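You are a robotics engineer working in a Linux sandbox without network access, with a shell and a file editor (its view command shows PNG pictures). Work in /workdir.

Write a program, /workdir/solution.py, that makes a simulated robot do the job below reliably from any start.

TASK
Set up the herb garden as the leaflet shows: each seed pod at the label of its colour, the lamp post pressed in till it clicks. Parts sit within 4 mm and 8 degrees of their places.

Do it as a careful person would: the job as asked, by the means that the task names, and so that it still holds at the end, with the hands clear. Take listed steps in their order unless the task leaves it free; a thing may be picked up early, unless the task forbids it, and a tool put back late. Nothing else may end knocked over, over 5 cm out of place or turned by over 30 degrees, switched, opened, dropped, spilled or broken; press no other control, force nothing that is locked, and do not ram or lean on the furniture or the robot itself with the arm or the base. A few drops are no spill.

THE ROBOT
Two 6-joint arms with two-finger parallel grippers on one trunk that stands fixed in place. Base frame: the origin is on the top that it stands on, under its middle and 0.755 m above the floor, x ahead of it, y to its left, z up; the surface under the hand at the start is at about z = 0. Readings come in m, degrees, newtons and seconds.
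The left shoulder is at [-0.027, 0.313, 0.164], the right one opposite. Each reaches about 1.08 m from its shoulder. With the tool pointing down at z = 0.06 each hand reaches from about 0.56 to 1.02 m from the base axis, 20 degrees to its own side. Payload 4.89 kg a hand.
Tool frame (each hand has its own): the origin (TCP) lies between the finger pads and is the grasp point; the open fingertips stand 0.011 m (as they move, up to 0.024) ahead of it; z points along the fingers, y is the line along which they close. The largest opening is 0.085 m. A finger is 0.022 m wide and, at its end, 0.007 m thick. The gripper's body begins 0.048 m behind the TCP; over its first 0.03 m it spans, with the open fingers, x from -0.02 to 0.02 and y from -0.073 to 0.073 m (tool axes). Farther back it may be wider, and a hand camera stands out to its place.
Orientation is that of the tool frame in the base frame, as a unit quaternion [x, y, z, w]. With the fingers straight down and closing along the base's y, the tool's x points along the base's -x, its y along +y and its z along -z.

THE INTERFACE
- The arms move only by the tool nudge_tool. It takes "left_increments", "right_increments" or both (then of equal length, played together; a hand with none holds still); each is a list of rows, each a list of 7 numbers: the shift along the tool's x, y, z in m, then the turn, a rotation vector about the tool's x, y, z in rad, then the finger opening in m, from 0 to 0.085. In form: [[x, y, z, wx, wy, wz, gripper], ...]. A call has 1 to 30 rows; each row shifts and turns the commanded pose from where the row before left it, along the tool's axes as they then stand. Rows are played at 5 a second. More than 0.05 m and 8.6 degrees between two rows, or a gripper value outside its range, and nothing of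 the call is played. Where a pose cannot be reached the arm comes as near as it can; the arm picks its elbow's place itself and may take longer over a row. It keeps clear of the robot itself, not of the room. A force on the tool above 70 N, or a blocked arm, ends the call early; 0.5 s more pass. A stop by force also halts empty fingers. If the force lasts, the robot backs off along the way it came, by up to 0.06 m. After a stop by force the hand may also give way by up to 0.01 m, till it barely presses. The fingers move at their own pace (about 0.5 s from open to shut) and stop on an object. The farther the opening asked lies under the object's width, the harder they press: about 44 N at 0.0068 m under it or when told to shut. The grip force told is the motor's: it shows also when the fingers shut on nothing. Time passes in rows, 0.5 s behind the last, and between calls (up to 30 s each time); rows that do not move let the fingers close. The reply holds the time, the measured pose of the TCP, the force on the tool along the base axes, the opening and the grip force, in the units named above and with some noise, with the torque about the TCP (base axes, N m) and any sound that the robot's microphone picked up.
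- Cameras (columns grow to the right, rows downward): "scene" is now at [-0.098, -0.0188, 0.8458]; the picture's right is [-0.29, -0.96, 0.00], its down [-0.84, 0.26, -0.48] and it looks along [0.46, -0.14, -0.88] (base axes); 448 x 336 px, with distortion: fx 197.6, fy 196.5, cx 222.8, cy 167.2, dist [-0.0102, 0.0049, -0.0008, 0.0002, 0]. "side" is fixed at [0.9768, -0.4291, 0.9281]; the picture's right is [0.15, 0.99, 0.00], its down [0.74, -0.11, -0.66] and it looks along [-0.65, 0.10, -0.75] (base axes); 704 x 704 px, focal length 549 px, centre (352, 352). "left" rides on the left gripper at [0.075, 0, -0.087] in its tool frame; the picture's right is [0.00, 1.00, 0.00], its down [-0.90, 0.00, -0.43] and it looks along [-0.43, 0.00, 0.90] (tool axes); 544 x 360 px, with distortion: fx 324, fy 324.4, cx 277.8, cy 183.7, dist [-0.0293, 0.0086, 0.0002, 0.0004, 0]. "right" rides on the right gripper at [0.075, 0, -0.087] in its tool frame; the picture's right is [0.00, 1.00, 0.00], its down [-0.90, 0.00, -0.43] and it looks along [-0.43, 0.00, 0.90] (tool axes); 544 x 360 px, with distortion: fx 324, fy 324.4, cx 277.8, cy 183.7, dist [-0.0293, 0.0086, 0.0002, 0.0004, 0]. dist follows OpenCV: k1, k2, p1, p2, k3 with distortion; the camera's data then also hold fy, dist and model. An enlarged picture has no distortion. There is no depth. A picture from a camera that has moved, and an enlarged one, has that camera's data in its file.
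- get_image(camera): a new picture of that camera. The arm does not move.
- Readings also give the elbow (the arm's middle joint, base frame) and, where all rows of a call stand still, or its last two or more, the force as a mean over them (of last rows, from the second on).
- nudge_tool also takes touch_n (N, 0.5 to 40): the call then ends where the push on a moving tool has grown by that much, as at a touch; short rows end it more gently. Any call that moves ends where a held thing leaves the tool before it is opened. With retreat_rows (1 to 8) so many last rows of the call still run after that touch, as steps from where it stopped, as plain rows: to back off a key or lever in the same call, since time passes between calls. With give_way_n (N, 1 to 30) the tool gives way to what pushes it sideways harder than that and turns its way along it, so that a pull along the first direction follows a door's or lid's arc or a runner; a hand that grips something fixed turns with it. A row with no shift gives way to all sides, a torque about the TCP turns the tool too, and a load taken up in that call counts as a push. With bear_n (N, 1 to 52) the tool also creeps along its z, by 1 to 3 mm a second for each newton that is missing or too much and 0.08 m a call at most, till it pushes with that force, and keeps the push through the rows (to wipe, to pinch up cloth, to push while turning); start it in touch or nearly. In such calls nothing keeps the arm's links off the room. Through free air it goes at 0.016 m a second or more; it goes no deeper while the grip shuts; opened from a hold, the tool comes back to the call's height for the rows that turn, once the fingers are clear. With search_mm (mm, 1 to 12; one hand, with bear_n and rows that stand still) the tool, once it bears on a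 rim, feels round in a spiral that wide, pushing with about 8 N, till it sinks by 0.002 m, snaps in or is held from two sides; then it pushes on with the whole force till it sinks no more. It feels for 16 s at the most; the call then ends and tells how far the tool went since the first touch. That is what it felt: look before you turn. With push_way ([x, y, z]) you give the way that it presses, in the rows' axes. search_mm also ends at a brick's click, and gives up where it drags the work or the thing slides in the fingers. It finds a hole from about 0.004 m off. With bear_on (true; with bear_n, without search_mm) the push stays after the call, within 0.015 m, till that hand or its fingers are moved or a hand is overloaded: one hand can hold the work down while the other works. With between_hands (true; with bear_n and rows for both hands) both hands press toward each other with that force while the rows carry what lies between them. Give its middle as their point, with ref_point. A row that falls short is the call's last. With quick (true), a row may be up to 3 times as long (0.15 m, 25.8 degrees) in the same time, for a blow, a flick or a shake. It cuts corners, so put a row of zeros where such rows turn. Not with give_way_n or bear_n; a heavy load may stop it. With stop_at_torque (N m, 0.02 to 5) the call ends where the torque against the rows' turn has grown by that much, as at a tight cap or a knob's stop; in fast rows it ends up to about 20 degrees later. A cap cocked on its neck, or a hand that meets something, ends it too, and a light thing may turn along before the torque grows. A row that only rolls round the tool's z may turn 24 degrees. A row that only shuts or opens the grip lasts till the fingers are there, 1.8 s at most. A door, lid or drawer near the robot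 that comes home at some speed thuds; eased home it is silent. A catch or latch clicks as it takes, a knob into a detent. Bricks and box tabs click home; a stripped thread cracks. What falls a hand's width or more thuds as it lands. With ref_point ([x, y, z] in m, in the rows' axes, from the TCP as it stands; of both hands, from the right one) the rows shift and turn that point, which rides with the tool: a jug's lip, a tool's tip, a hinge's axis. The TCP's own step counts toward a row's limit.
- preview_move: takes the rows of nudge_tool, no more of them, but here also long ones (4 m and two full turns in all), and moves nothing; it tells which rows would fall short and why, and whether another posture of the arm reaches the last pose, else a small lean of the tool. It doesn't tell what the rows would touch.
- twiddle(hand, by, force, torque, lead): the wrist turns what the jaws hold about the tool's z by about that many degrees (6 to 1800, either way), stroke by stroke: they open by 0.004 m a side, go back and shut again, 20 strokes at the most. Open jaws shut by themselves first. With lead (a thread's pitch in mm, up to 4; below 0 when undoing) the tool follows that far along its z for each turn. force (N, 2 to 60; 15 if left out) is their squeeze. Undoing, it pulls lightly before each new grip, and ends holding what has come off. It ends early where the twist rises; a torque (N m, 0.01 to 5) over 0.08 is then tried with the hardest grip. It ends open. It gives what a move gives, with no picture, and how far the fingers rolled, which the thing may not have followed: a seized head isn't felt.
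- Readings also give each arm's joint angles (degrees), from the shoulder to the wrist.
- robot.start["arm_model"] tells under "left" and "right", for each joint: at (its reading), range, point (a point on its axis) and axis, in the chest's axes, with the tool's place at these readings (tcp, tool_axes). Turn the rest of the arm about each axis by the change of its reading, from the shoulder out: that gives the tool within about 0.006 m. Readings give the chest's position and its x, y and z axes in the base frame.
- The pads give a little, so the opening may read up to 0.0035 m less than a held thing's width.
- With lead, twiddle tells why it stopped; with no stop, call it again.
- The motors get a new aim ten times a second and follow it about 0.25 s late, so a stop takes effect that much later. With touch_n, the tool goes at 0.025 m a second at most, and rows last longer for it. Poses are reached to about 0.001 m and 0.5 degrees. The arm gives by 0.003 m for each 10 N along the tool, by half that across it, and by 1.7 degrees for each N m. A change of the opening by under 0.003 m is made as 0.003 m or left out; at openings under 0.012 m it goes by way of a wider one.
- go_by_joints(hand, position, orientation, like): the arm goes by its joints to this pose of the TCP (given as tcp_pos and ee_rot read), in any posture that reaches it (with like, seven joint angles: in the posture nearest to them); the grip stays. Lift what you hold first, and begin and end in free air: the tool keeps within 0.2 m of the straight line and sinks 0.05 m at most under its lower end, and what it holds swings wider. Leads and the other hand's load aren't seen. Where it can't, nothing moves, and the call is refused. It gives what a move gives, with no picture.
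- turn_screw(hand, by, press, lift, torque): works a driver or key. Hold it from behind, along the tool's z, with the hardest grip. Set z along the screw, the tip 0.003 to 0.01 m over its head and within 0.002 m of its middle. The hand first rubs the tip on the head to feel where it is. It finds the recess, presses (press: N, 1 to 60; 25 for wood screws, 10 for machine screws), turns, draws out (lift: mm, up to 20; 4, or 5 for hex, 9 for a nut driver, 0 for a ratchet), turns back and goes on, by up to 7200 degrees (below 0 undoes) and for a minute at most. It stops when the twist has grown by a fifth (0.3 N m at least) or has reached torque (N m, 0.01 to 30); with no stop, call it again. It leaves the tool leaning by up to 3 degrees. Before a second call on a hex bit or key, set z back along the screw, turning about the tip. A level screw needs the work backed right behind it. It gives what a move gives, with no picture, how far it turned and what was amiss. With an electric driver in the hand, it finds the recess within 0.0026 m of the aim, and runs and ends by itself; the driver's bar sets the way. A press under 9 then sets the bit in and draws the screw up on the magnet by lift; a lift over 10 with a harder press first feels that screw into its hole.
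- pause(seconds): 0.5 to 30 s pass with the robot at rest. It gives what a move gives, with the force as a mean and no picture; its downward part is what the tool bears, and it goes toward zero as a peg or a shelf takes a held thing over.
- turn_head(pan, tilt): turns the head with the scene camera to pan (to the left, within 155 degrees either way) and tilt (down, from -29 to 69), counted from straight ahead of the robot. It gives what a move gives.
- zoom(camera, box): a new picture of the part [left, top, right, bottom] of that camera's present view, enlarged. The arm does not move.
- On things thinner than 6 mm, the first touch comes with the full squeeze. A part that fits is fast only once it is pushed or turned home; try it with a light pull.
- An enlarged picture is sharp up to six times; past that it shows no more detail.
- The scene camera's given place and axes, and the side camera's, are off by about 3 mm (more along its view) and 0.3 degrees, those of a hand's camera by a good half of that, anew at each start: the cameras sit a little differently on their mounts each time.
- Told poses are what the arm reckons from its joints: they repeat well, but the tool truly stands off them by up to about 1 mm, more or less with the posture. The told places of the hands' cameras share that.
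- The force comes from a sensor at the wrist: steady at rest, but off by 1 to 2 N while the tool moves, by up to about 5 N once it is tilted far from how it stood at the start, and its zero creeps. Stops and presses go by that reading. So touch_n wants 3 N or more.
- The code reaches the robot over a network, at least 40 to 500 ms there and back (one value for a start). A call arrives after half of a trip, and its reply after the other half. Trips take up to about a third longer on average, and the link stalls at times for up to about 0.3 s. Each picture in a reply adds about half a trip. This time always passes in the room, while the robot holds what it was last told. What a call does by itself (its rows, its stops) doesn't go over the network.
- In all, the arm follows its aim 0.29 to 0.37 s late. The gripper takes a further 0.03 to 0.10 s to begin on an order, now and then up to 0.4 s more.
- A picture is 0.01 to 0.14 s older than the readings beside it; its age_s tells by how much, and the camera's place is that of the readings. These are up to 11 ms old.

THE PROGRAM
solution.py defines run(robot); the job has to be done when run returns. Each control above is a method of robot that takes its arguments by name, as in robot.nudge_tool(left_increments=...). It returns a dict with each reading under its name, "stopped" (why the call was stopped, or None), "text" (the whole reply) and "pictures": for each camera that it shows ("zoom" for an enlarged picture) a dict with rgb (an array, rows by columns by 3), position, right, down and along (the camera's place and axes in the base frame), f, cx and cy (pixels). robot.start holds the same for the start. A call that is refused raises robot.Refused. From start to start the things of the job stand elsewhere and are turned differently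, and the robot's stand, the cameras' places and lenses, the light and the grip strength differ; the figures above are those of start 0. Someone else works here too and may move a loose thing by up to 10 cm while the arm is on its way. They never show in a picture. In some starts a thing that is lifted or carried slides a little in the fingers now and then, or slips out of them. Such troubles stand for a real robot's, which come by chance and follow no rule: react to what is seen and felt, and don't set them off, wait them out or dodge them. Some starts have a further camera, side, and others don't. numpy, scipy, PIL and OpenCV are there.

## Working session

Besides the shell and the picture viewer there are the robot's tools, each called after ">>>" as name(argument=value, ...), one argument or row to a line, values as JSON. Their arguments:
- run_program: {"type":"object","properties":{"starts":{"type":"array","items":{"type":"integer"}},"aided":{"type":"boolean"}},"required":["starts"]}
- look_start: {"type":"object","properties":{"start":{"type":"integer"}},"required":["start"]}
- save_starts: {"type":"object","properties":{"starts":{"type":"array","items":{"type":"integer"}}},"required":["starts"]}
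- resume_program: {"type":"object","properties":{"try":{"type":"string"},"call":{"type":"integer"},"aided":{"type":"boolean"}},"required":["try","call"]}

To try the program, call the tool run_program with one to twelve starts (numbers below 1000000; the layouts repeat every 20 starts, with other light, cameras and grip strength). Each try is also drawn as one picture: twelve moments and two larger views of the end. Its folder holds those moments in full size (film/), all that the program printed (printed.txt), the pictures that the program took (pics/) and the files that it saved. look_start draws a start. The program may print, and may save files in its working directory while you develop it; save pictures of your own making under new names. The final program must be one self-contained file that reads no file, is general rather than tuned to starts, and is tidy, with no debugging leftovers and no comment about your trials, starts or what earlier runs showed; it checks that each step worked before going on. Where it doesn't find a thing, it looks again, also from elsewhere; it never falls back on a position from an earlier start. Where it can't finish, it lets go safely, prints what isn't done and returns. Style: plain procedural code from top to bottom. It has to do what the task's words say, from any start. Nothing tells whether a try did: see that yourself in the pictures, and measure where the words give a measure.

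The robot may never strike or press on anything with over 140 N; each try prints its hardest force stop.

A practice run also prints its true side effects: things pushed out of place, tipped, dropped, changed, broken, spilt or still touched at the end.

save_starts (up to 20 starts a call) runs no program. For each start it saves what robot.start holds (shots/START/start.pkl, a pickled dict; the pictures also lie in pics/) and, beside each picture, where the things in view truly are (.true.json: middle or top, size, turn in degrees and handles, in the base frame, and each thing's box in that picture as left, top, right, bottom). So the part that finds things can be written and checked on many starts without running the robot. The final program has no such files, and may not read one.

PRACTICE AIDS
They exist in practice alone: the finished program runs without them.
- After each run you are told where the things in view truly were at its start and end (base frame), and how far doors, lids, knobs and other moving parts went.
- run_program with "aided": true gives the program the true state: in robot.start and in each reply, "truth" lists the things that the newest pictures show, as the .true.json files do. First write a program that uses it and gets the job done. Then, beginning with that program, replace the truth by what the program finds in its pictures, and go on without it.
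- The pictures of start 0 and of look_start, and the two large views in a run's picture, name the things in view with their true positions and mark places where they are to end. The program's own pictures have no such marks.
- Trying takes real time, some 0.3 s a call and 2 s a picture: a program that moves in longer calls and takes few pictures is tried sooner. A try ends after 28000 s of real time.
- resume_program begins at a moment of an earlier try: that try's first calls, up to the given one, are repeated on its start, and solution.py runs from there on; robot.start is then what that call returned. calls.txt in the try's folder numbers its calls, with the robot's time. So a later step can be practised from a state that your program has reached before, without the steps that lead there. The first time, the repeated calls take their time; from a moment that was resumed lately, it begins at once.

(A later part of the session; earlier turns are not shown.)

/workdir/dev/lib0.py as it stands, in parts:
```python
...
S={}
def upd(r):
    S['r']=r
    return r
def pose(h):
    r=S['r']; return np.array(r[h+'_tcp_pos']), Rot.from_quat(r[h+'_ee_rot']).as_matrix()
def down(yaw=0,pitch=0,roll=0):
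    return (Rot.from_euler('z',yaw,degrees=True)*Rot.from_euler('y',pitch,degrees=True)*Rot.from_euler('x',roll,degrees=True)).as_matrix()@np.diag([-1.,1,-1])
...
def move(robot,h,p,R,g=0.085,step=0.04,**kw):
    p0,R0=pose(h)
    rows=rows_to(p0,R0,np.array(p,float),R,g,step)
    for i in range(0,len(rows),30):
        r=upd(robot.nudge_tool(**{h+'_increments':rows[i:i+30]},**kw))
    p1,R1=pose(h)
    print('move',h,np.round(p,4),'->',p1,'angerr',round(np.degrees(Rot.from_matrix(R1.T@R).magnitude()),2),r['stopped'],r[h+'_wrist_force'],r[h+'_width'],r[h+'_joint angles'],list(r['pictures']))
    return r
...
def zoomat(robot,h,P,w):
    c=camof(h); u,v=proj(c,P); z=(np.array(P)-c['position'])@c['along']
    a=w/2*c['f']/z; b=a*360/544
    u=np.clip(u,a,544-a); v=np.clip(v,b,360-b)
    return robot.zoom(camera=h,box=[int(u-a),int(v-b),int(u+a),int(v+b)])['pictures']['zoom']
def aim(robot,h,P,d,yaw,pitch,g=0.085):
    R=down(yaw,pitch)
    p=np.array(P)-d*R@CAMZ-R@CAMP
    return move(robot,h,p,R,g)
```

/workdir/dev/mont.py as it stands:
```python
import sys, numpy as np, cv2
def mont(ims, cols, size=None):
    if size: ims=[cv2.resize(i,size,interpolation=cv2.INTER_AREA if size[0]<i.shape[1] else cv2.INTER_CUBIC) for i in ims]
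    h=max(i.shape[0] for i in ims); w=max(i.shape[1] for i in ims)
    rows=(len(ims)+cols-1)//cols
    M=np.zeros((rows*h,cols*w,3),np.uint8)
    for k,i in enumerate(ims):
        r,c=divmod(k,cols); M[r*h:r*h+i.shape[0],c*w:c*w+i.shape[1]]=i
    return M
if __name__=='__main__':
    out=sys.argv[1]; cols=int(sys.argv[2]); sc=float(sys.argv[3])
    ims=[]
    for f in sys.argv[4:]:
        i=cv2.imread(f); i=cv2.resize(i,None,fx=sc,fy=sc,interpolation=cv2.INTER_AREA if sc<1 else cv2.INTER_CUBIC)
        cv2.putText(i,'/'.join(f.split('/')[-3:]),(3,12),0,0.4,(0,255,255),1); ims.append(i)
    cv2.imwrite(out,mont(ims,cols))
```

View /workdir/tmp/b.png

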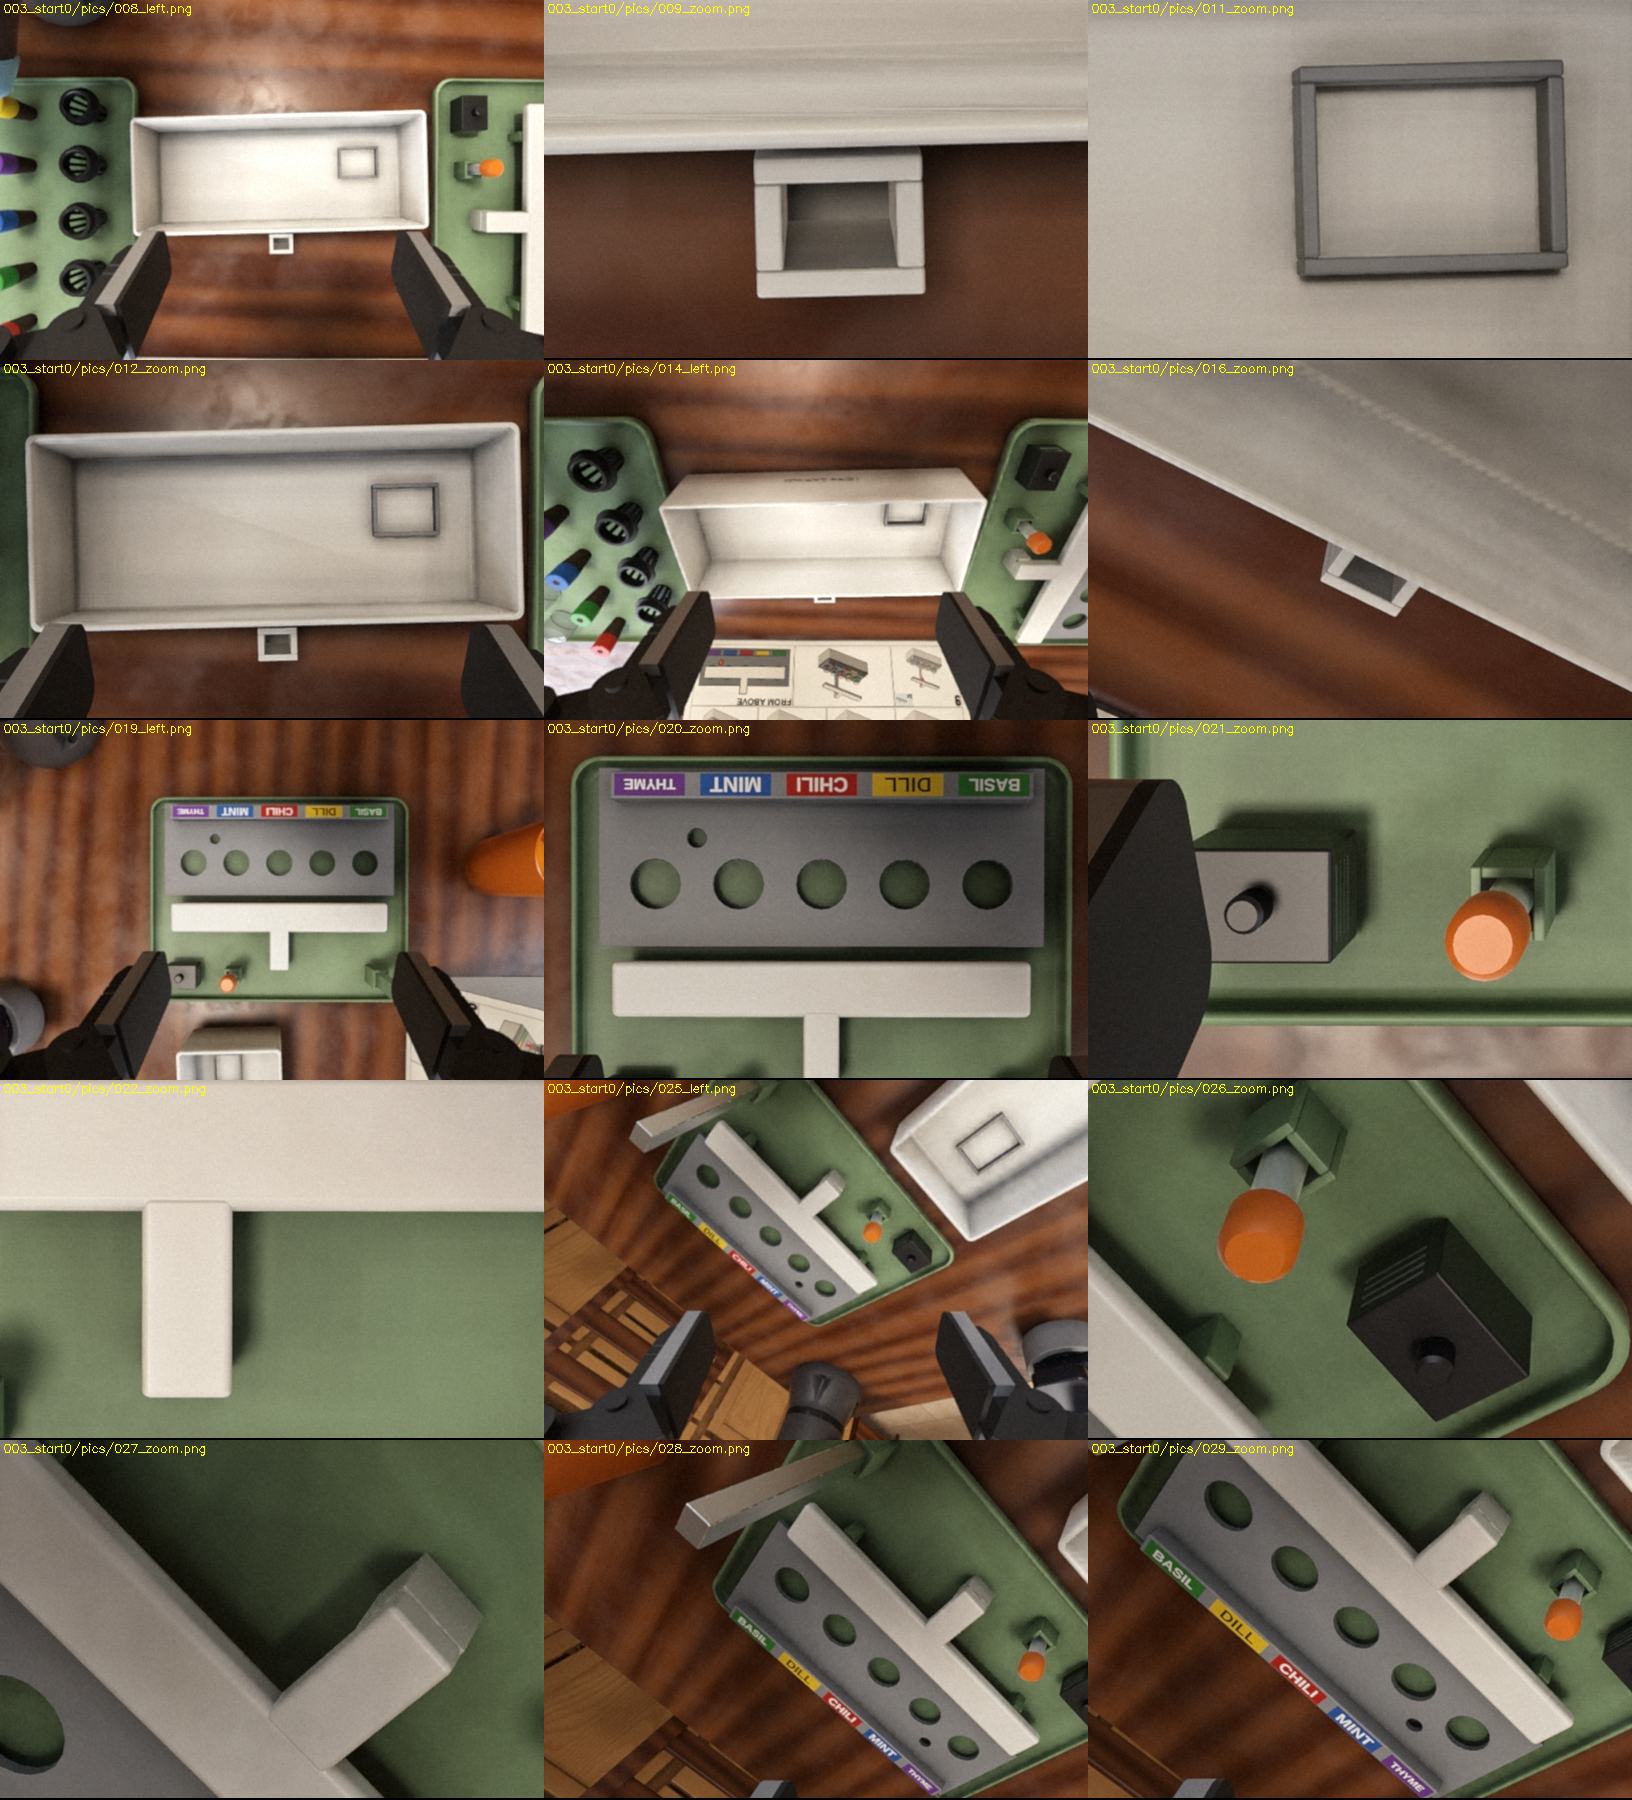

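```bash
cd /workdir
cat > dev/e1.py <<'E'
def prev(robot,h,poses):
    p0,R0=pose(h); rows=[]
    for p,R in poses:
        p=np.array(p,float)
        rows.append([*map(float,R0.T@(p-p0)),*map(float,Rot.from_matrix(R0.T@R).as_rotvec()),0.06]); p0,R0=p,R
    r=robot.preview_move(**{h+'_increments':rows})
    return r
def run(robot):
    upd(robot.start); S['r0']=robot.start
    r=move(robot,'left',[0.40,0.25,0.36],down(0,0))
    r=move(robot,'right',[0.40,-0.62,0.30],down(0,0))
    aim(robot,'right',[0.40,-0.465,0.03],0.38,0,25)
    robot.get_image(camera='right')
    zoomat(robot,'right',[0.375,-0.38,0.03],0.10)
    zoomat(robot,'right',[0.375,-0.465,0.03],0.10)
    zoomat(robot,'right',[0.375,-0.55,0.03],0.10)
    r=move(robot,'right',[0.42,-0.465,0.25],down(0,0))
    for x,y in [(0.503,-0.38),(0.311,-0.38),(0.247,-0.38),(0.247,-0.465),(0.247,-0.55),(0.197,-0.465)]:
      for yaw,pitch in [(0,0),(0,30),(-90,0),(180,0)]:
        r=prev(robot,'right',[([x,y,0.2],down(yaw,pitch)),([x,y,0.045],down(yaw,pitch))])
        print(x,y,yaw,pitch,r['text'],[k for k in r])
    aim(robot,'right',[0.503,-0.465,0.03],0.24,0,-25)
    robot.get_image(camera='right')
    zoomat(robot,'right',[0.503,-0.38,0.03],0.10)
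    zoomat(robot,'right',[0.503,-0.465,0.03],0.10)
    zoomat(robot,'right',[0.503,-0.55,0.03],0.10)
E
cat dev/lib0.py dev/e1.py > solution.py
```

```text
(no output)
```

>>> run_program(
  starts=[0],
)

```text
start 0: the program ran to its end; ended at 18 s after 37 calls; force stops 0; side effects: none; picture: runs/004_start0/film.png
truly, at the start (base frame, m): herb garden tank middle [0.334, -0.156, 0.038], turned -88.0 degrees; water circulator middle [0.25, 0.067, 0.025], turned 0.0 degrees; planting deck middle [0.375, 0.231, 0.019], turned -180.0 degrees; water gauge middle [0.315, 0.067, 0.039], turned -90.0 degrees; net basket middle [0.247, -0.38, 0.03], turned -90.0 degrees; sprouting dome middle [0.247, -0.55, 0.024], turned -90.0 degrees; net basket middle [0.311, -0.38, 0.03], turned -90.0 degrees; sprouting dome middle [0.311, -0.55, 0.024], turned -90.0 degrees; net basket middle [0.375, -0.38, 0.03], turned -90.0 degrees; sprouting dome middle [0.375, -0.55, 0.024], turned -90.0 degrees; net basket middle [0.439, -0.38, 0.03], turned -90.0 degrees; sprouting dome middle [0.439, -0.55, 0.024], turned -90.0 degrees; net basket middle [0.503, -0.38, 0.03], turned -90.0 degrees; sprouting dome middle [0.503, -0.55, 0.024], turned -90.0 degrees; green seed pod middle [0.439, -0.465, 0.034], turned -90.0 degrees; yellow seed pod middle [0.247, -0.465, 0.034], turned -90.0 degrees
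truly, at the end (base frame, m): herb garden tank middle [0.334, -0.156, 0.038], turned -88.0 degrees; water circulator middle [0.25, 0.067, 0.025], turned 0.0 degrees; planting deck middle [0.375, 0.231, 0.019], turned -180.0 degrees; water gauge middle [0.315, 0.067, 0.039], turned -90.0 degrees; net basket middle [0.247, -0.38, 0.03], turned -90.0 degrees; sprouting dome middle [0.247, -0.55, 0.024], turned -90.0 degrees; net basket middle [0.311, -0.38, 0.03], turned -90.0 degrees; sprouting dome middle [0.311, -0.55, 0.024], turned -90.0 degrees; net basket middle [0.375, -0.38, 0.03], turned -90.0 degrees; sprouting dome middle [0.375, -0.55, 0.024], turned -90.0 degrees; net basket middle [0.439, -0.38, 0.03], turned -90.0 degrees; sprouting dome middle [0.439, -0.55, 0.024], turned -90.0 degrees; net basket middle [0.503, -0.38, 0.03], turned -90.0 degrees; sprouting dome middle [0.503, -0.55, 0.024], turned -90.0 degrees; green seed pod middle [0.439, -0.465, 0.034], turned -90.0 degrees; yellow seed pod middle [0.247, -0.465, 0.034], turned -90.0 degrees
6 at its end (1 is at the shoulder); short by 0.05 m and 49.0 degrees; no clear posture reaches the last pose from here; it does with the tool turned by [-15.0, 0.0, 0.0] degrees about the base axes) ['stopped', 'text', 'right hand would fall short', 'pictures']
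0.247 -0.55 0 0 right hand would fall short: row 2 (row 2: the arm would meet the robot's body; short by 0.008 m and 0.0 degrees; no clear posture reaches the last pose from here; it does with the tool turned by [-15.0, 0.0, 0.0] degrees about the base axes) ['stopped', 'text', 'right hand would fall short', 'pictures']
0.247 -0.55 0 30 every row is in reach ['stopped', 'text', 'every row is in reach', 'pictures']
0.247 -0.55 -90 0 right hand would fall short: row 2 (row 2: the arm would meet the robot's body; short by 0.008 m and 0.0 degrees; no clear posture reaches the last pose from here; it does with the tool turned by [0.0, 15.0, 0.0] degrees about the base axes) ['stopped', 'text', 'right hand would fall short', 'pictures']
0.247 -0.55 180 0 right hand would fall short: row 1, 2 (row 1: joint 6 at its end (1 is at the shoulder); short by 0.065 m and 57.0 degrees; no clear posture reaches the last pose from here; it does with the tool turned by [15.0, 0.0, 0.0] degrees about the base axes) ['stopped', 'text', 'right hand would fall short', 'pictures']
0.197 -0.465 0 0 right hand would fall short: row 1, 2 (row 1: the arm would meet the robot's body; short by 0.062 m and 0.0 degrees; no clear posture reaches the last pose from here; it does with the tool turned by [0.0, 30.0, 0.0] degrees about the base axes) ['stopped', 'text', 'right hand would fall short', 'pictures']
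0.197 -0.465 0 30 every row is in reach ['stopped', 'text', 'every row is in reach', 'pictures']
0.197 -0.465 -90 0 right hand would fall short: row 1, 2 (row 1: the arm would meet the robot's body; short by 0.061 m and 24.0 degrees; no clear posture reaches the last pose from here) ['stopped', 'text', 'right hand would fall short', 'pictures']
0.197 -0.465 180 0 right hand would fall short: row 1, 2 (row 1: joint 6 at its end (1 is at the shoulder); short by 0.071 m and 55.0 degrees; no clear posture reaches the last pose from here; it does with the tool turned by [0.0, 30.0, 0.0] degrees about the base axes) ['stopped', 'text', 'right hand would fall short', 'pictures']
move right [ 0.4223 -0.465   0.1352] -> [ 0.423  -0.4653  0.1351] angerr 0.24 None [-1.0, 1.1, 0.3] 0.0851 [-40.2, -26.2, 0.0, 151.2, 144.8, 74.2, -37.3] []
```

```bash
cd /workdir; sed -e "s/ \['stopped.*//" -e 's/right hand would fall short//' -e 's/no clear posture reaches the last pose from here/NOPOST/' runs/004_start0/printed.txt | cut -c1-190; python3 dev/mont.py tmp/b.png 3 1 $(ls runs/004_start0/pics/*.png | grep -v 000_)
```

```text
move left [0.4  0.25 0.36] -> [0.3989 0.2503 0.3596] angerr 0.26 None [0.2, 0.4, 0.1] 0.0851 [5.8, -18.7, 0.0, 103.6, 85.0, 89.8, 5.8] []
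move right [ 0.4  -0.62  0.3 ] -> [ 0.3997 -0.6196  0.3001] angerr 0.16 None [-0.4, 0.3, 0.5] 0.0851 [-50.4, -16.4, 0.0, 110.7, 94.2, 89.9, -50.4] []
move right [ 0.4273 -0.465   0.2995] -> [ 0.427  -0.4653  0.2986] angerr 0.64 None [-0.3, -0.7, 0.2] 0.0851 [-21.7, -4.0, 0.0, 98.5, 71.0, 99.7, -19.8] []
move right [ 0.42  -0.465  0.25 ] -> [ 0.4208 -0.4637  0.2496] angerr 0.38 None [-0.5, -0.2, 0.9] 0.0851 [-28.7, -20.2, 0.0, 120.6, 100.1, 89.8, -28.7] []
0.503 -0.38 0 0 every row is in reach
0.503 -0.38 0 30 every row is in reach
0.503 -0.38 -90 0 every row is in reach
0.503 -0.38 180 0 : row 1, 2 (row 1: joint 6 at its end (1 is at the shoulder); short by 0.011 m and 18.0 degrees; another posture of the arm reaches the last pose)
0.311 -0.38 0 0 every row is in reach
0.311 -0.38 0 30 every row is in reach
0.311 -0.38 -90 0 every row is in reach
0.311 -0.38 180 0 : row 1, 2 (row 1: joint 6 at its end (1 is at the shoulder); short by 0.022 m and 28.0 degrees; another posture of the arm reaches the last pose)
0.247 -0.38 0 0 : row 2 (row 2: the arm would meet the robot's body; short by 0.09 m and 0.0 degrees; NOPOST; it does with the tool turned by [-11.0, 11.0, 0.0] degrees about the base axes)
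0.247 -0.38 0 30 every row is in reach
0.247 -0.38 -90 0 : row 2 (row 2: the arm would meet the robot's body; short by 0.128 m and 0.0 degrees; NOPOST; it does with the tool turned by [0.0, 15.0, 0.0] degrees about the base axes)
0.247 -0.38 180 0 : row 1, 2 (row 1: joint 6 at its end (1 is at the shoulder); short by 0.038 m and 35.0 degrees; NOPOST; it does with the tool turned by [-11.0, 11.0, 0.0] degrees about th
0.247 -0.465 0 0 : row 1, 2 (row 1: the arm would meet the robot's body; short by 0.011 m and 0.0 degrees; NOPOST; it does with the tool turned by [-15.0, 0.0, 0.0] degrees about the base ax
0.247 -0.465 0 30 every row is in reach
0.247 -0.465 -90 0 : row 1, 2 (row 1: the arm would meet the robot's body; short by 0.01 m and 5.0 degrees; NOPOST; it does with the tool turned by [0.0, 15.0, 0.0] degrees about the base ax
0.247 -0.465 180 0 : row 1, 2 (row 1: joint 6 at its end (1 is at the shoulder); short by 0.05 m and 49.0 degrees; NOPOST; it does with the tool turned by [-15.0, 0.0, 0.0] degrees about the
0.247 -0.55 0 0 : row 2 (row 2: the arm would meet the robot's body; short by 0.008 m and 0.0 degrees; NOPOST; it does with the tool turned by [-15.0, 0.0, 0.0] degrees about the base axes)
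0.247 -0.55 0 30 every row is in reach
0.247 -0.55 -90 0 : row 2 (row 2: the arm would meet the robot's body; short by 0.008 m and 0.0 degrees; NOPOST; it does with the tool turned by [0.0, 15.0, 0.0] degrees about the base axes)
0.247 -0.55 180 0 : row 1, 2 (row 1: joint 6 at its end (1 is at the shoulder); short by 0.065 m and 57.0 degrees; NOPOST; it does with the tool turned by [15.0, 0.0, 0.0] degrees about the 
0.197 -0.465 0 0 : row 1, 2 (row 1: the arm would meet the robot's body; short by 0.062 m and 0.0 degrees; NOPOST; it does with the tool turned by [0.0, 30.0, 0.0] degrees about the base axe
0.197 -0.465 0 30 every row is in reach
0.197 -0.465 -90 0 : row 1, 2 (row 1: the arm would meet the robot's body; short by 0.061 m and 24.0 degrees; NOPOST)
0.197 -0.465 180 0 : row 1, 2 (row 1: joint 6 at its end (1 is at the shoulder); short by 0.071 m and 55.0 degrees; NOPOST; it does with the tool turned by [0.0, 30.0, 0.0] degrees about the
move right [ 0.4223 -0.465   0.1352] -> [ 0.423  -0.4653  0.1351] angerr 0.24 None [-1.0, 1.1, 0.3] 0.0851 [-40.2, -26.2, 0.0, 151.2, 144.8, 74.2, -37.3] []
```

View /workdir/tmp/b.png

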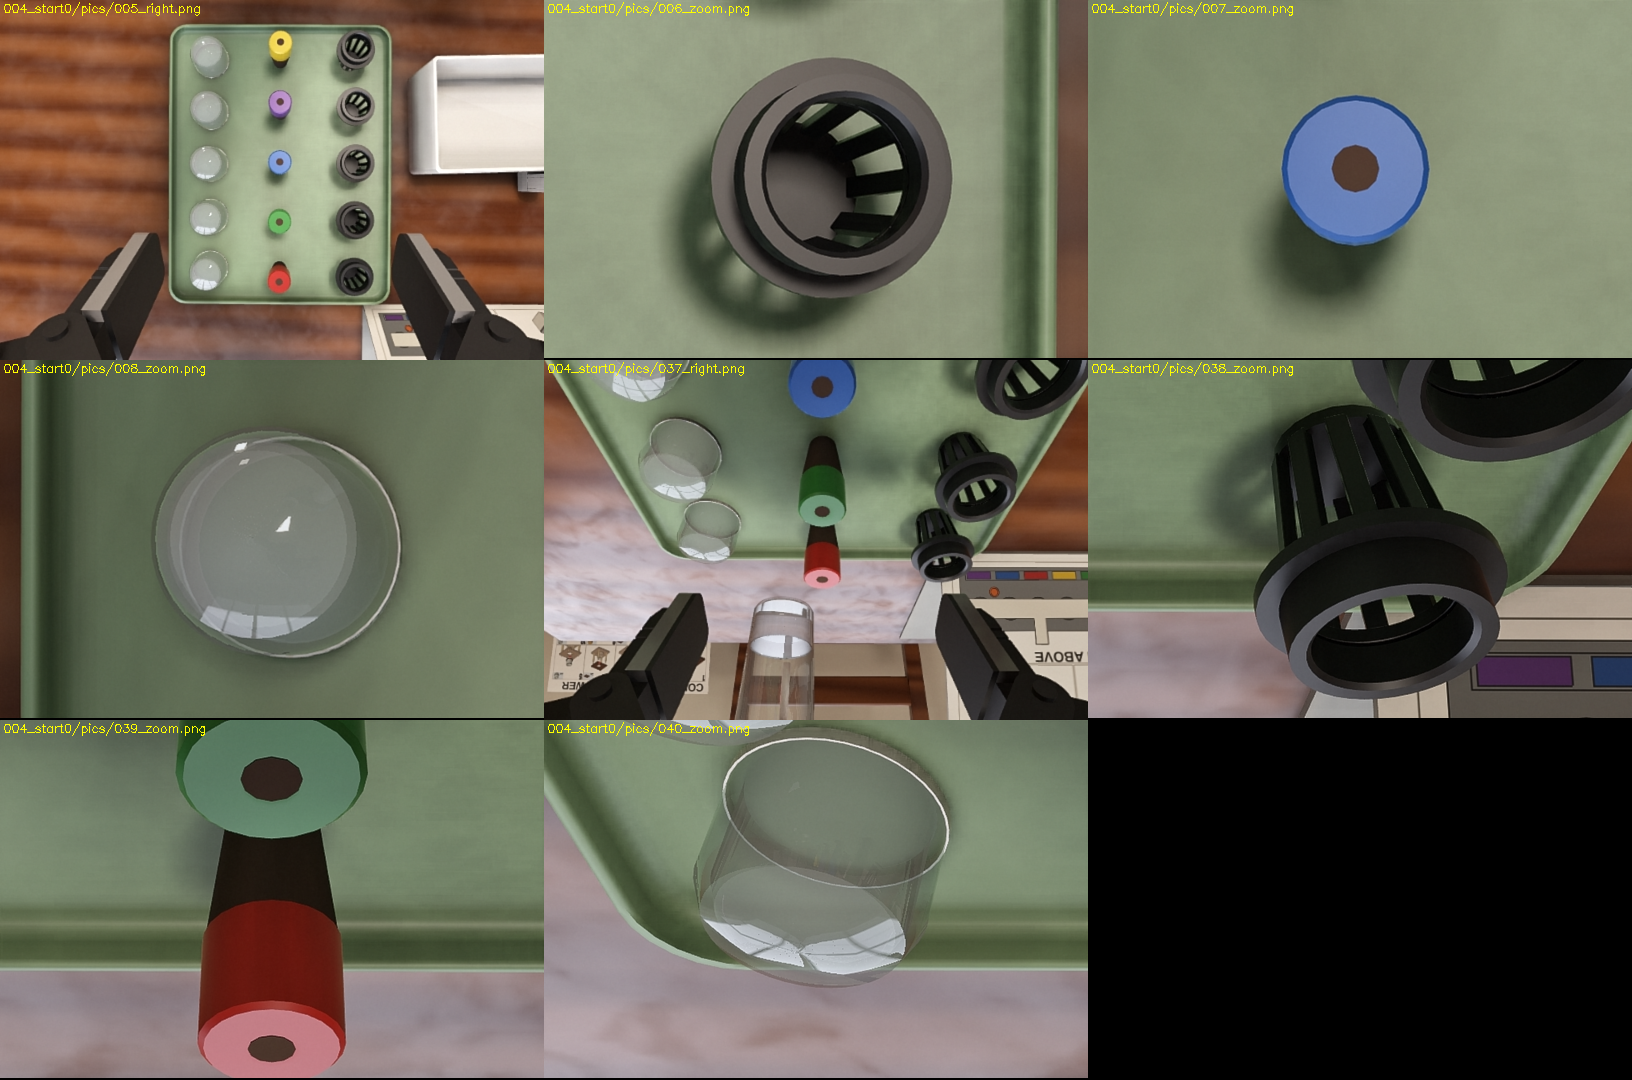

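```bash
cd /workdir; cat > dev/lib0.py <<'E'
import numpy as np, cv2, json, pickle
from scipy.spatial.transform import Rotation as Rot
S={}; CMD={}
def upd(r):
    S['r']=r
    return r
def pose(h):
    r=S['r']; return np.array(r[h+'_tcp_pos']), Rot.from_quat(r[h+'_ee_rot']).as_matrix()
def init(robot):
    upd(robot.start); S['r0']=robot.start
    for h in ('left','right'): CMD[h]=pose(h)
def down(yaw=0,pitch=0,roll=0):
    return (Rot.from_euler('z',yaw,degrees=True)*Rot.from_euler('y',pitch,degrees=True)*Rot.from_euler('x',roll,degrees=True)).as_matrix()@np.diag([-1.,1,-1])
def rows_to(p0,R0,p1,R1,g,step=0.04,ang=8.0):
    rv=Rot.from_matrix(R0.T@R1).as_rotvec()
    n=int(max(1,np.ceil(np.linalg.norm(p1-p0)/step),np.ceil(np.degrees(np.linalg.norm(rv))/ang)))
    rows=[];R=R0
    for i in range(n):
        d=R.T@((p1-p0)/n)
        rows.append([*map(float,d),*map(float,rv/n),float(g)])
        R=R@Rot.from_rotvec(rv/n).as_matrix()
    return rows
def err(h,p,R):
    p1,R1=pose(h); return np.round((p1-p)*1000,1),np.round(np.degrees(Rot.from_matrix(R1@R.T).as_rotvec()),2)
def extra(r):
    return [l for l in r['text'].split('\n') if not l.startswith(('left_','right_','chest','head pan','time_s','left joints','right joints'))]
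def move(robot,h,p,R,g=0.085,step=0.04,still=2,**kw):
    p0,R0=pose(h); p=np.array(p,float)
    rows=rows_to(p0,R0,p,R,g,step)+[[0,0,0,0,0,0,g]]*still
    for i in range(0,len(rows),30):
        r=upd(robot.nudge_tool(**{h+'_increments':rows[i:i+30]},**kw))
    print('move',h,np.round(p,4),*err(h,p,R),r['stopped'],'F',r[h+'_wrist_force'],'w',r[h+'_width'],r[h+'_grip_force'],extra(r))
    return r
CAMP=np.array([0.075,0,-0.087]); CAMZ=np.array([-0.4319,0,0.902])
def proj(c,P):
    d=np.asarray(P,float)-c['position']; z=d@c['along']
    x=d@c['right']/z; y=d@c['down']/z
    if 'dist' in c:
        k1,k2,p1,p2,_=c['dist']; r2=x*x+y*y; k=1+k1*r2+k2*r2*r2
        x,y=x*k+2*p1*x*y+p2*(r2+2*x*x), y*k+p1*(r2+2*y*y)+2*p2*x*y
    return np.stack([c['cx']+c['f']*x,c['cy']+c.get('fy',c['f'])*y],-1)
def camof(h):
    p,R=pose(h); c=dict(S['r0']['pictures'][h])
    c['position']=p+R@CAMP; c['along']=R@CAMZ; c['right']=R[:,1]; c['down']=np.cross(c['along'],c['right'])
    return c
def zoomat(robot,h,P,w):
    c=camof(h); u,v=proj(c,P); z=(np.array(P)-c['position'])@c['along']
    a=min(w/2*c['f']/z,271); b=a*360/544
    u=np.clip(u,a,544-a); v=np.clip(v,b,360-b)
    return robot.zoom(camera=h,box=[int(u-a),int(v-b),int(u+a),int(v+b)])['pictures']['zoom']
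def aim(robot,h,P,d,yaw,pitch,g=0.085):
    R=down(yaw,pitch)
    p=np.array(P)-d*R@CAMZ-R@CAMP
    return move(robot,h,p,R,g)
E
cat > dev/e1.py <<'E'
def run(robot):
    init(robot)
    h='left'
    # commanded-vs-measured test
    p0,R0=pose(h)
    r=upd(robot.nudge_tool(left_increments=[[0,0.05,0,0,0,0,0.085]]*4)); print('a',pose(h)[0]-p0)
    r=upd(robot.nudge_tool(left_increments=[[0,0,0,0,0,0,0.085]]*1)); print('b',pose(h)[0]-p0)
    r=upd(robot.pause(seconds=1)); print('c',pose(h)[0]-p0)
    for i in range(3):
        r=upd(robot.nudge_tool(left_increments=[[0,-0.05,0,0,0,0,0.085]]*2)); print('d',pose(h)[0]-p0)
        r=upd(robot.nudge_tool(left_increments=[[0,0.05,0,0,0,0,0.085]]*2)); print('e',pose(h)[0]-p0)
    r=upd(robot.pause(seconds=1)); print('f',pose(h)[0]-p0)
    D=[0.375,0.2,0.02]
    for yaw,pitch,d in [(0,25,0.42),(-45,25,0.42),(-90,25,0.42),(-90,0,0.42),(-135,25,0.42),(-180,25,0.42),(-90,45,0.42),(0,25,0.42),(45,25,0.42),(0,0,0.45)]:
        aim(robot,h,D,d,yaw,pitch); robot.get_image(camera=h)
    T=[0.334,-0.156,0.05]
    for yaw,pitch,d in [(0,25,0.34),(-45,25,0.34),(-90,25,0.40),(-90,0,0.36),(-135,15,0.36),(-180,0,0.36)]:
        aim(robot,h,T,d,yaw,pitch); robot.get_image(camera=h)
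    zoomat(robot,h,[0.40,-0.156,0.04],0.14)
    move(robot,h,[0.35,0.1,0.36],down(-90,0))
    move(robot,h,[0.35,0.45,0.36],down(0,0))
    h='right'
    move(robot,h,[0.40,-0.62,0.30],down(0,0))
    D=[0.40,-0.465,0.03]
    for yaw,pitch,d in [(0,25,0.38),(45,25,0.38),(90,25,0.38),(0,5,0.34),(-45,25,0.38),(-90,25,0.38),(0,45,0.36),(0,25,0.25)]:
        aim(robot,h,D,d,yaw,pitch); robot.get_image(camera=h)
    for yaw,pitch,d in [(0,25,0.34),(45,25,0.34),(90,25,0.40),(90,0,0.36),(135,15,0.36)]:
        aim(robot,h,T,d,yaw,pitch); robot.get_image(camera=h)
E
cat dev/lib0.py dev/e1.py > solution.py
```

```text
(no output)
```

>>> run_program(
  starts=[0],
)

```text
start 0: the program ran to its end; ended at 106 s after 72 calls; force stops 0; side effects: none; picture: runs/005_start0/film.png
truly, at the start (base frame, m): herb garden tank middle [0.334, -0.156, 0.038], turned -88.0 degrees; water circulator middle [0.25, 0.067, 0.025], turned 0.0 degrees; planting deck middle [0.375, 0.231, 0.019], turned -180.0 degrees; water gauge middle [0.315, 0.067, 0.039], turned -90.0 degrees; net basket middle [0.247, -0.38, 0.03], turned -90.0 degrees; sprouting dome middle [0.247, -0.55, 0.024], turned -90.0 degrees; net basket middle [0.311, -0.38, 0.03], turned -90.0 degrees; sprouting dome middle [0.311, -0.55, 0.024], turned -90.0 degrees; net basket middle [0.375, -0.38, 0.03], turned -90.0 degrees; sprouting dome middle [0.375, -0.55, 0.024], turned -90.0 degrees; net basket middle [0.439, -0.38, 0.03], turned -90.0 degrees; sprouting dome middle [0.439, -0.55, 0.024], turned -90.0 degrees; net basket middle [0.503, -0.38, 0.03], turned -90.0 degrees; sprouting dome middle [0.503, -0.55, 0.024], turned -90.0 degrees; green seed pod middle [0.439, -0.465, 0.034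], turned -90.0 degrees; yellow seed pod middle [0.247, -0.465, 0.034], turned -90.0 degrees
truly, at the end (base frame, m): herb garden tank middle [0.334, -0.156, 0.038], turned -88.0 degrees; water circulator middle [0.25, 0.067, 0.025], turned 0.0 degrees; planting deck middle [0.375, 0.231, 0.019], turned -180.0 degrees; water gauge middle [0.315, 0.067, 0.039], turned -90.0 degrees; net basket middle [0.247, -0.38, 0.03], turned -90.0 degrees; sprouting dome middle [0.247, -0.55, 0.024], turned -90.0 degrees; net basket middle [0.311, -0.38, 0.03], turned -90.0 degrees; sprouting dome middle [0.311, -0.55, 0.024], turned -90.0 degrees; net basket middle [0.375, -0.38, 0.03], turned -90.0 degrees; sprouting dome middle [0.375, -0.55, 0.024], turned -90.0 degrees; net basket middle [0.439, -0.38, 0.03], turned -90.0 degrees; sprouting dome middle [0.439, -0.55, 0.024], turned -90.0 degrees; net basket middle [0.503, -0.38, 0.03], turned -90.0 degrees; sprouting dome middle [0.503, -0.55, 0.024], turned -90.0 degrees; green seed pod middle [0.439, -0.465, 0.034], turned -90.0 degrees; yellow seed pod middle [0.247, -0.465, 0.034], turned -90.0 degrees
.0851 0.0 []
move left [ 0.3536 -0.1756  0.2795] [1.  0.1 0.3] [-0.    0.13  0.2 ] None F [0.5, 0.2, -1.2] w 0.0851 0.0 []
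move left [ 0.334  -0.1831  0.3395] [ 1.5  0.4 -6.2] [-0.06  0.22  4.62] None F [0.4, 0.8, -1.4] w 0.0851 0.0 ['left hand out of reach, approached as far as the arm can: row 6 (row 6: the arm would meet the other arm; short by 0.007 m and 5.0 degrees)']
move left [ 0.334  -0.0755  0.2877] [-0.1  0.5  0.1] [ 0.24 -0.08  0.08] None F [0.3, 0.1, -0.8] w 0.0851 0.1 []
move left [ 0.3455 -0.1445  0.3005] [0.4 0.  0.5] [ 0.18 -0.1  -0.04] None F [0.2, 0.8, -0.6] w 0.0851 0.1 []
move left [ 0.4145 -0.156   0.2877] [-0.1 -0.4 -0.5] [-0.46 -0.   -0.  ] None F [0.2, 0.5, -0.6] w 0.0851 0.1 []
move left [0.35 0.1  0.36] [ 0.2 -0.4  1.2] [ 0.24 -0.24 -0.  ] None F [0.3, 0.4, -0.7] w 0.0851 0.2 []
move left [0.35 0.45 0.36] [ 0.3  0.5 -0.1] [-0.34  0.11  0.  ] None F [0.3, 0.2, -0.5] w 0.0851 0.1 []
move right [ 0.4  -0.62  0.3 ] [0.  0.7 0. ] [0.11 0.   0.  ] None F [-0.9, -0.4, -0.1] w 0.0851 0.0 []
move right [ 0.4273 -0.465   0.2995] [-0.1 -0.2 -0.2] [ 0.02 -0.29  0.11] None F [-0.9, -0.8, 0.7] w 0.0851 0.1 []
move right [ 0.4193 -0.4457  0.2995] [ 0.3 -0.   0.3] [-0.04  0.47 -0.35] None F [1.1, -0.9, -0.3] w 0.0851 0.1 []
move right [ 0.4    -0.4377  0.2995] [-0.4 -0.1 -0.5] [-0.16  0.04  0.16] None F [1.2, -0.5, -1.0] w 0.0851 0.1 []
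move right [ 0.3476 -0.465   0.2551] [ 0.2  0.  -0.3] [-0.01 -0.41 -0.23] None F [-0.6, 0.3, 0.7] w 0.0851 0.1 []
move right [ 0.4193 -0.4843  0.2995] [ 0.6  0.4 -0.3] [0.06 0.34 0.11] None F [-0.9, -0.6, 0.9] w 0.0851 0.1 []
move right [ 0.4    -0.4923  0.2995] [ 0.1 -0.3  0. ] [0.08 0.04 0.18] None F [-2.3, 0.6, 1.5] w 0.0851 0.0 []
move right [ 0.5112 -0.465   0.255 ] [0.2 0.4 0.7] [ 0.   -0.08  0.  ] None F [-0.3, -1.1, 1.1] w 0.0851 0.1 []
move right [ 0.4286 -0.465   0.1695] [-0.3  0.6 -0.7] [0.05 0.07 0.22] None F [0.1, -0.7, 1.2] w 0.0851 0.1 []
move right [ 0.3617 -0.156   0.2795] [ 0.7  0.  -0.5] [-0.14 -0.04 -0.09] None F [-0.3, -0.6, 0.3] w 0.0851 0.0 []
move right [ 0.3536 -0.1364  0.2795] [-0.1  0.1 -0.3] [ 0.14  0.03 -0.36] None F [0.6, -0.6, -0.5] w 0.0851 0.1 []
move right [ 0.334  -0.1289  0.3395] [ 0.3 -0.3  0.6] [ 0.09 -0.03  0.25] None F [1.2, -0.7, -1.2] w 0.0851 0.1 []
move right [ 0.334  -0.2365  0.2877] [ 0.2  0.2 -0.4] [-0.16 -0.32  0.08] None F [-0.6, 0.6, 0.5] w 0.0851 0.0 []
move right [ 0.3455 -0.1675  0.3005] [0.  0.3 0.3] [ 0.01  0.31 -0.09] None F [0.3, 0.0, -0.4] w 0.0851 0.0 []
```

```bash
cd /workdir; head -22 runs/005_start0/printed.txt | cut -c1-150; python3 dev/mont.py tmp/b.png 5 0.6 $(ls runs/005_start0/pics/*.png | grep -v 000_); ls -l --time-style=full-iso runs/005_start0/ | cut -c30-
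```

```text
a [-2.000e-04  2.001e-01  2.000e-04]
b [-0.0002  0.1999  0.    ]
c [-0.0002  0.1999  0.    ]
d [-0.0002  0.1008 -0.0002]
e [4.000e-04 1.995e-01 1.000e-04]
d [-0.0002  0.1002  0.0003]
e [ 1.e-04  2.e-01 -3.e-04]
d [ 2.00e-04  9.98e-02 -1.00e-04]
e [1.000e-04 1.997e-01 2.000e-04]
f [1.000e-04 1.996e-01 1.000e-04]
move left [0.4019 0.2    0.3295] [-0.   0.   0.1] [ 0.11 -0.18 -0.02] None F [0.8, -0.2, -1.0] w 0.0851 0.0 []
move left [0.394  0.181  0.3295] [-0.1  0.7 -0.3] [-0.15  0.19  0.01] None F [0.6, -0.2, -0.4] w 0.0851 0.1 []
move left [0.375  0.1731 0.3295] [ 0.4 -0.6 -0.1] [-0.01 -0.33  0.01] None F [0.7, 0.3, -1.0] w 0.0851 0.0 []
move left [0.375  0.3064 0.3118] [-0.1  0.4  0.4] [0.08 0.08 0.16] None F [0.5, 0.4, 0.2] w 0.0851 0.0 []
move left [0.356  0.181  0.3295] [-0.3 -0.2  0. ] [-0.21  0.3  -0.1 ] None F [0.5, 0.0, -0.5] w 0.0851 0.0 []
move left [0.3481 0.2    0.3295] [-0.2 -0.2  0.2] [ 0.22 -0.29  0.05] None F [0.3, 0.3, -0.2] w 0.0851 0.1 []
move left [0.375  0.0689 0.3016] [-0.5  0.  -0.5] [-0.03  0.26  0.02] None F [-0.3, 0.8, -1.9] w 0.0851 0.0 []
move left [0.4019 0.2    0.3295] [0.3 0.1 0.4] [-0.07 -0.04 -0.34] None F [0.8, -0.1, -1.1] w 0.0851 0.0 []
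move left [0.394  0.219  0.3295] [ 0.4 -0.3 -0.4] [-0.03 -0.01 -0.06] None F [0.7, 0.3, 0.2] w 0.0851 0.1 []
move left [0.2556 0.2    0.3389] [ 0.8 -0.6 -0.3] [ 0.11 -0.11  0.11] None F [0.5, 0.4, -0.3] w 0.0851 0.1 []
move left [ 0.3617 -0.156   0.2795] [-0.6 -0.1 -0.4] [ 0.   -0.04  0.  ] None F [0.1, 0.3, -1.2] w 0.0851 0.0 []
move left [ 0.3536 -0.1756  0.2795] [1.  0.1 0.3] [-0.    0.13  0.2 ] None F [0.5, 0.2, -1.2] w 0.0851 0.0 []

458 1970-01-01 00:00:00.000000000 +0000 calls.txt
096 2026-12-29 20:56:18.994662052 +0000 film
718 1970-01-01 00:00:00.000000000 +0000 film.png
096 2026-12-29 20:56:12.234757457 +0000 pics
009 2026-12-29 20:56:11.646973567 +0000 printed.txt
228 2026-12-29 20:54:32.098648224 +0000 solution.py
```

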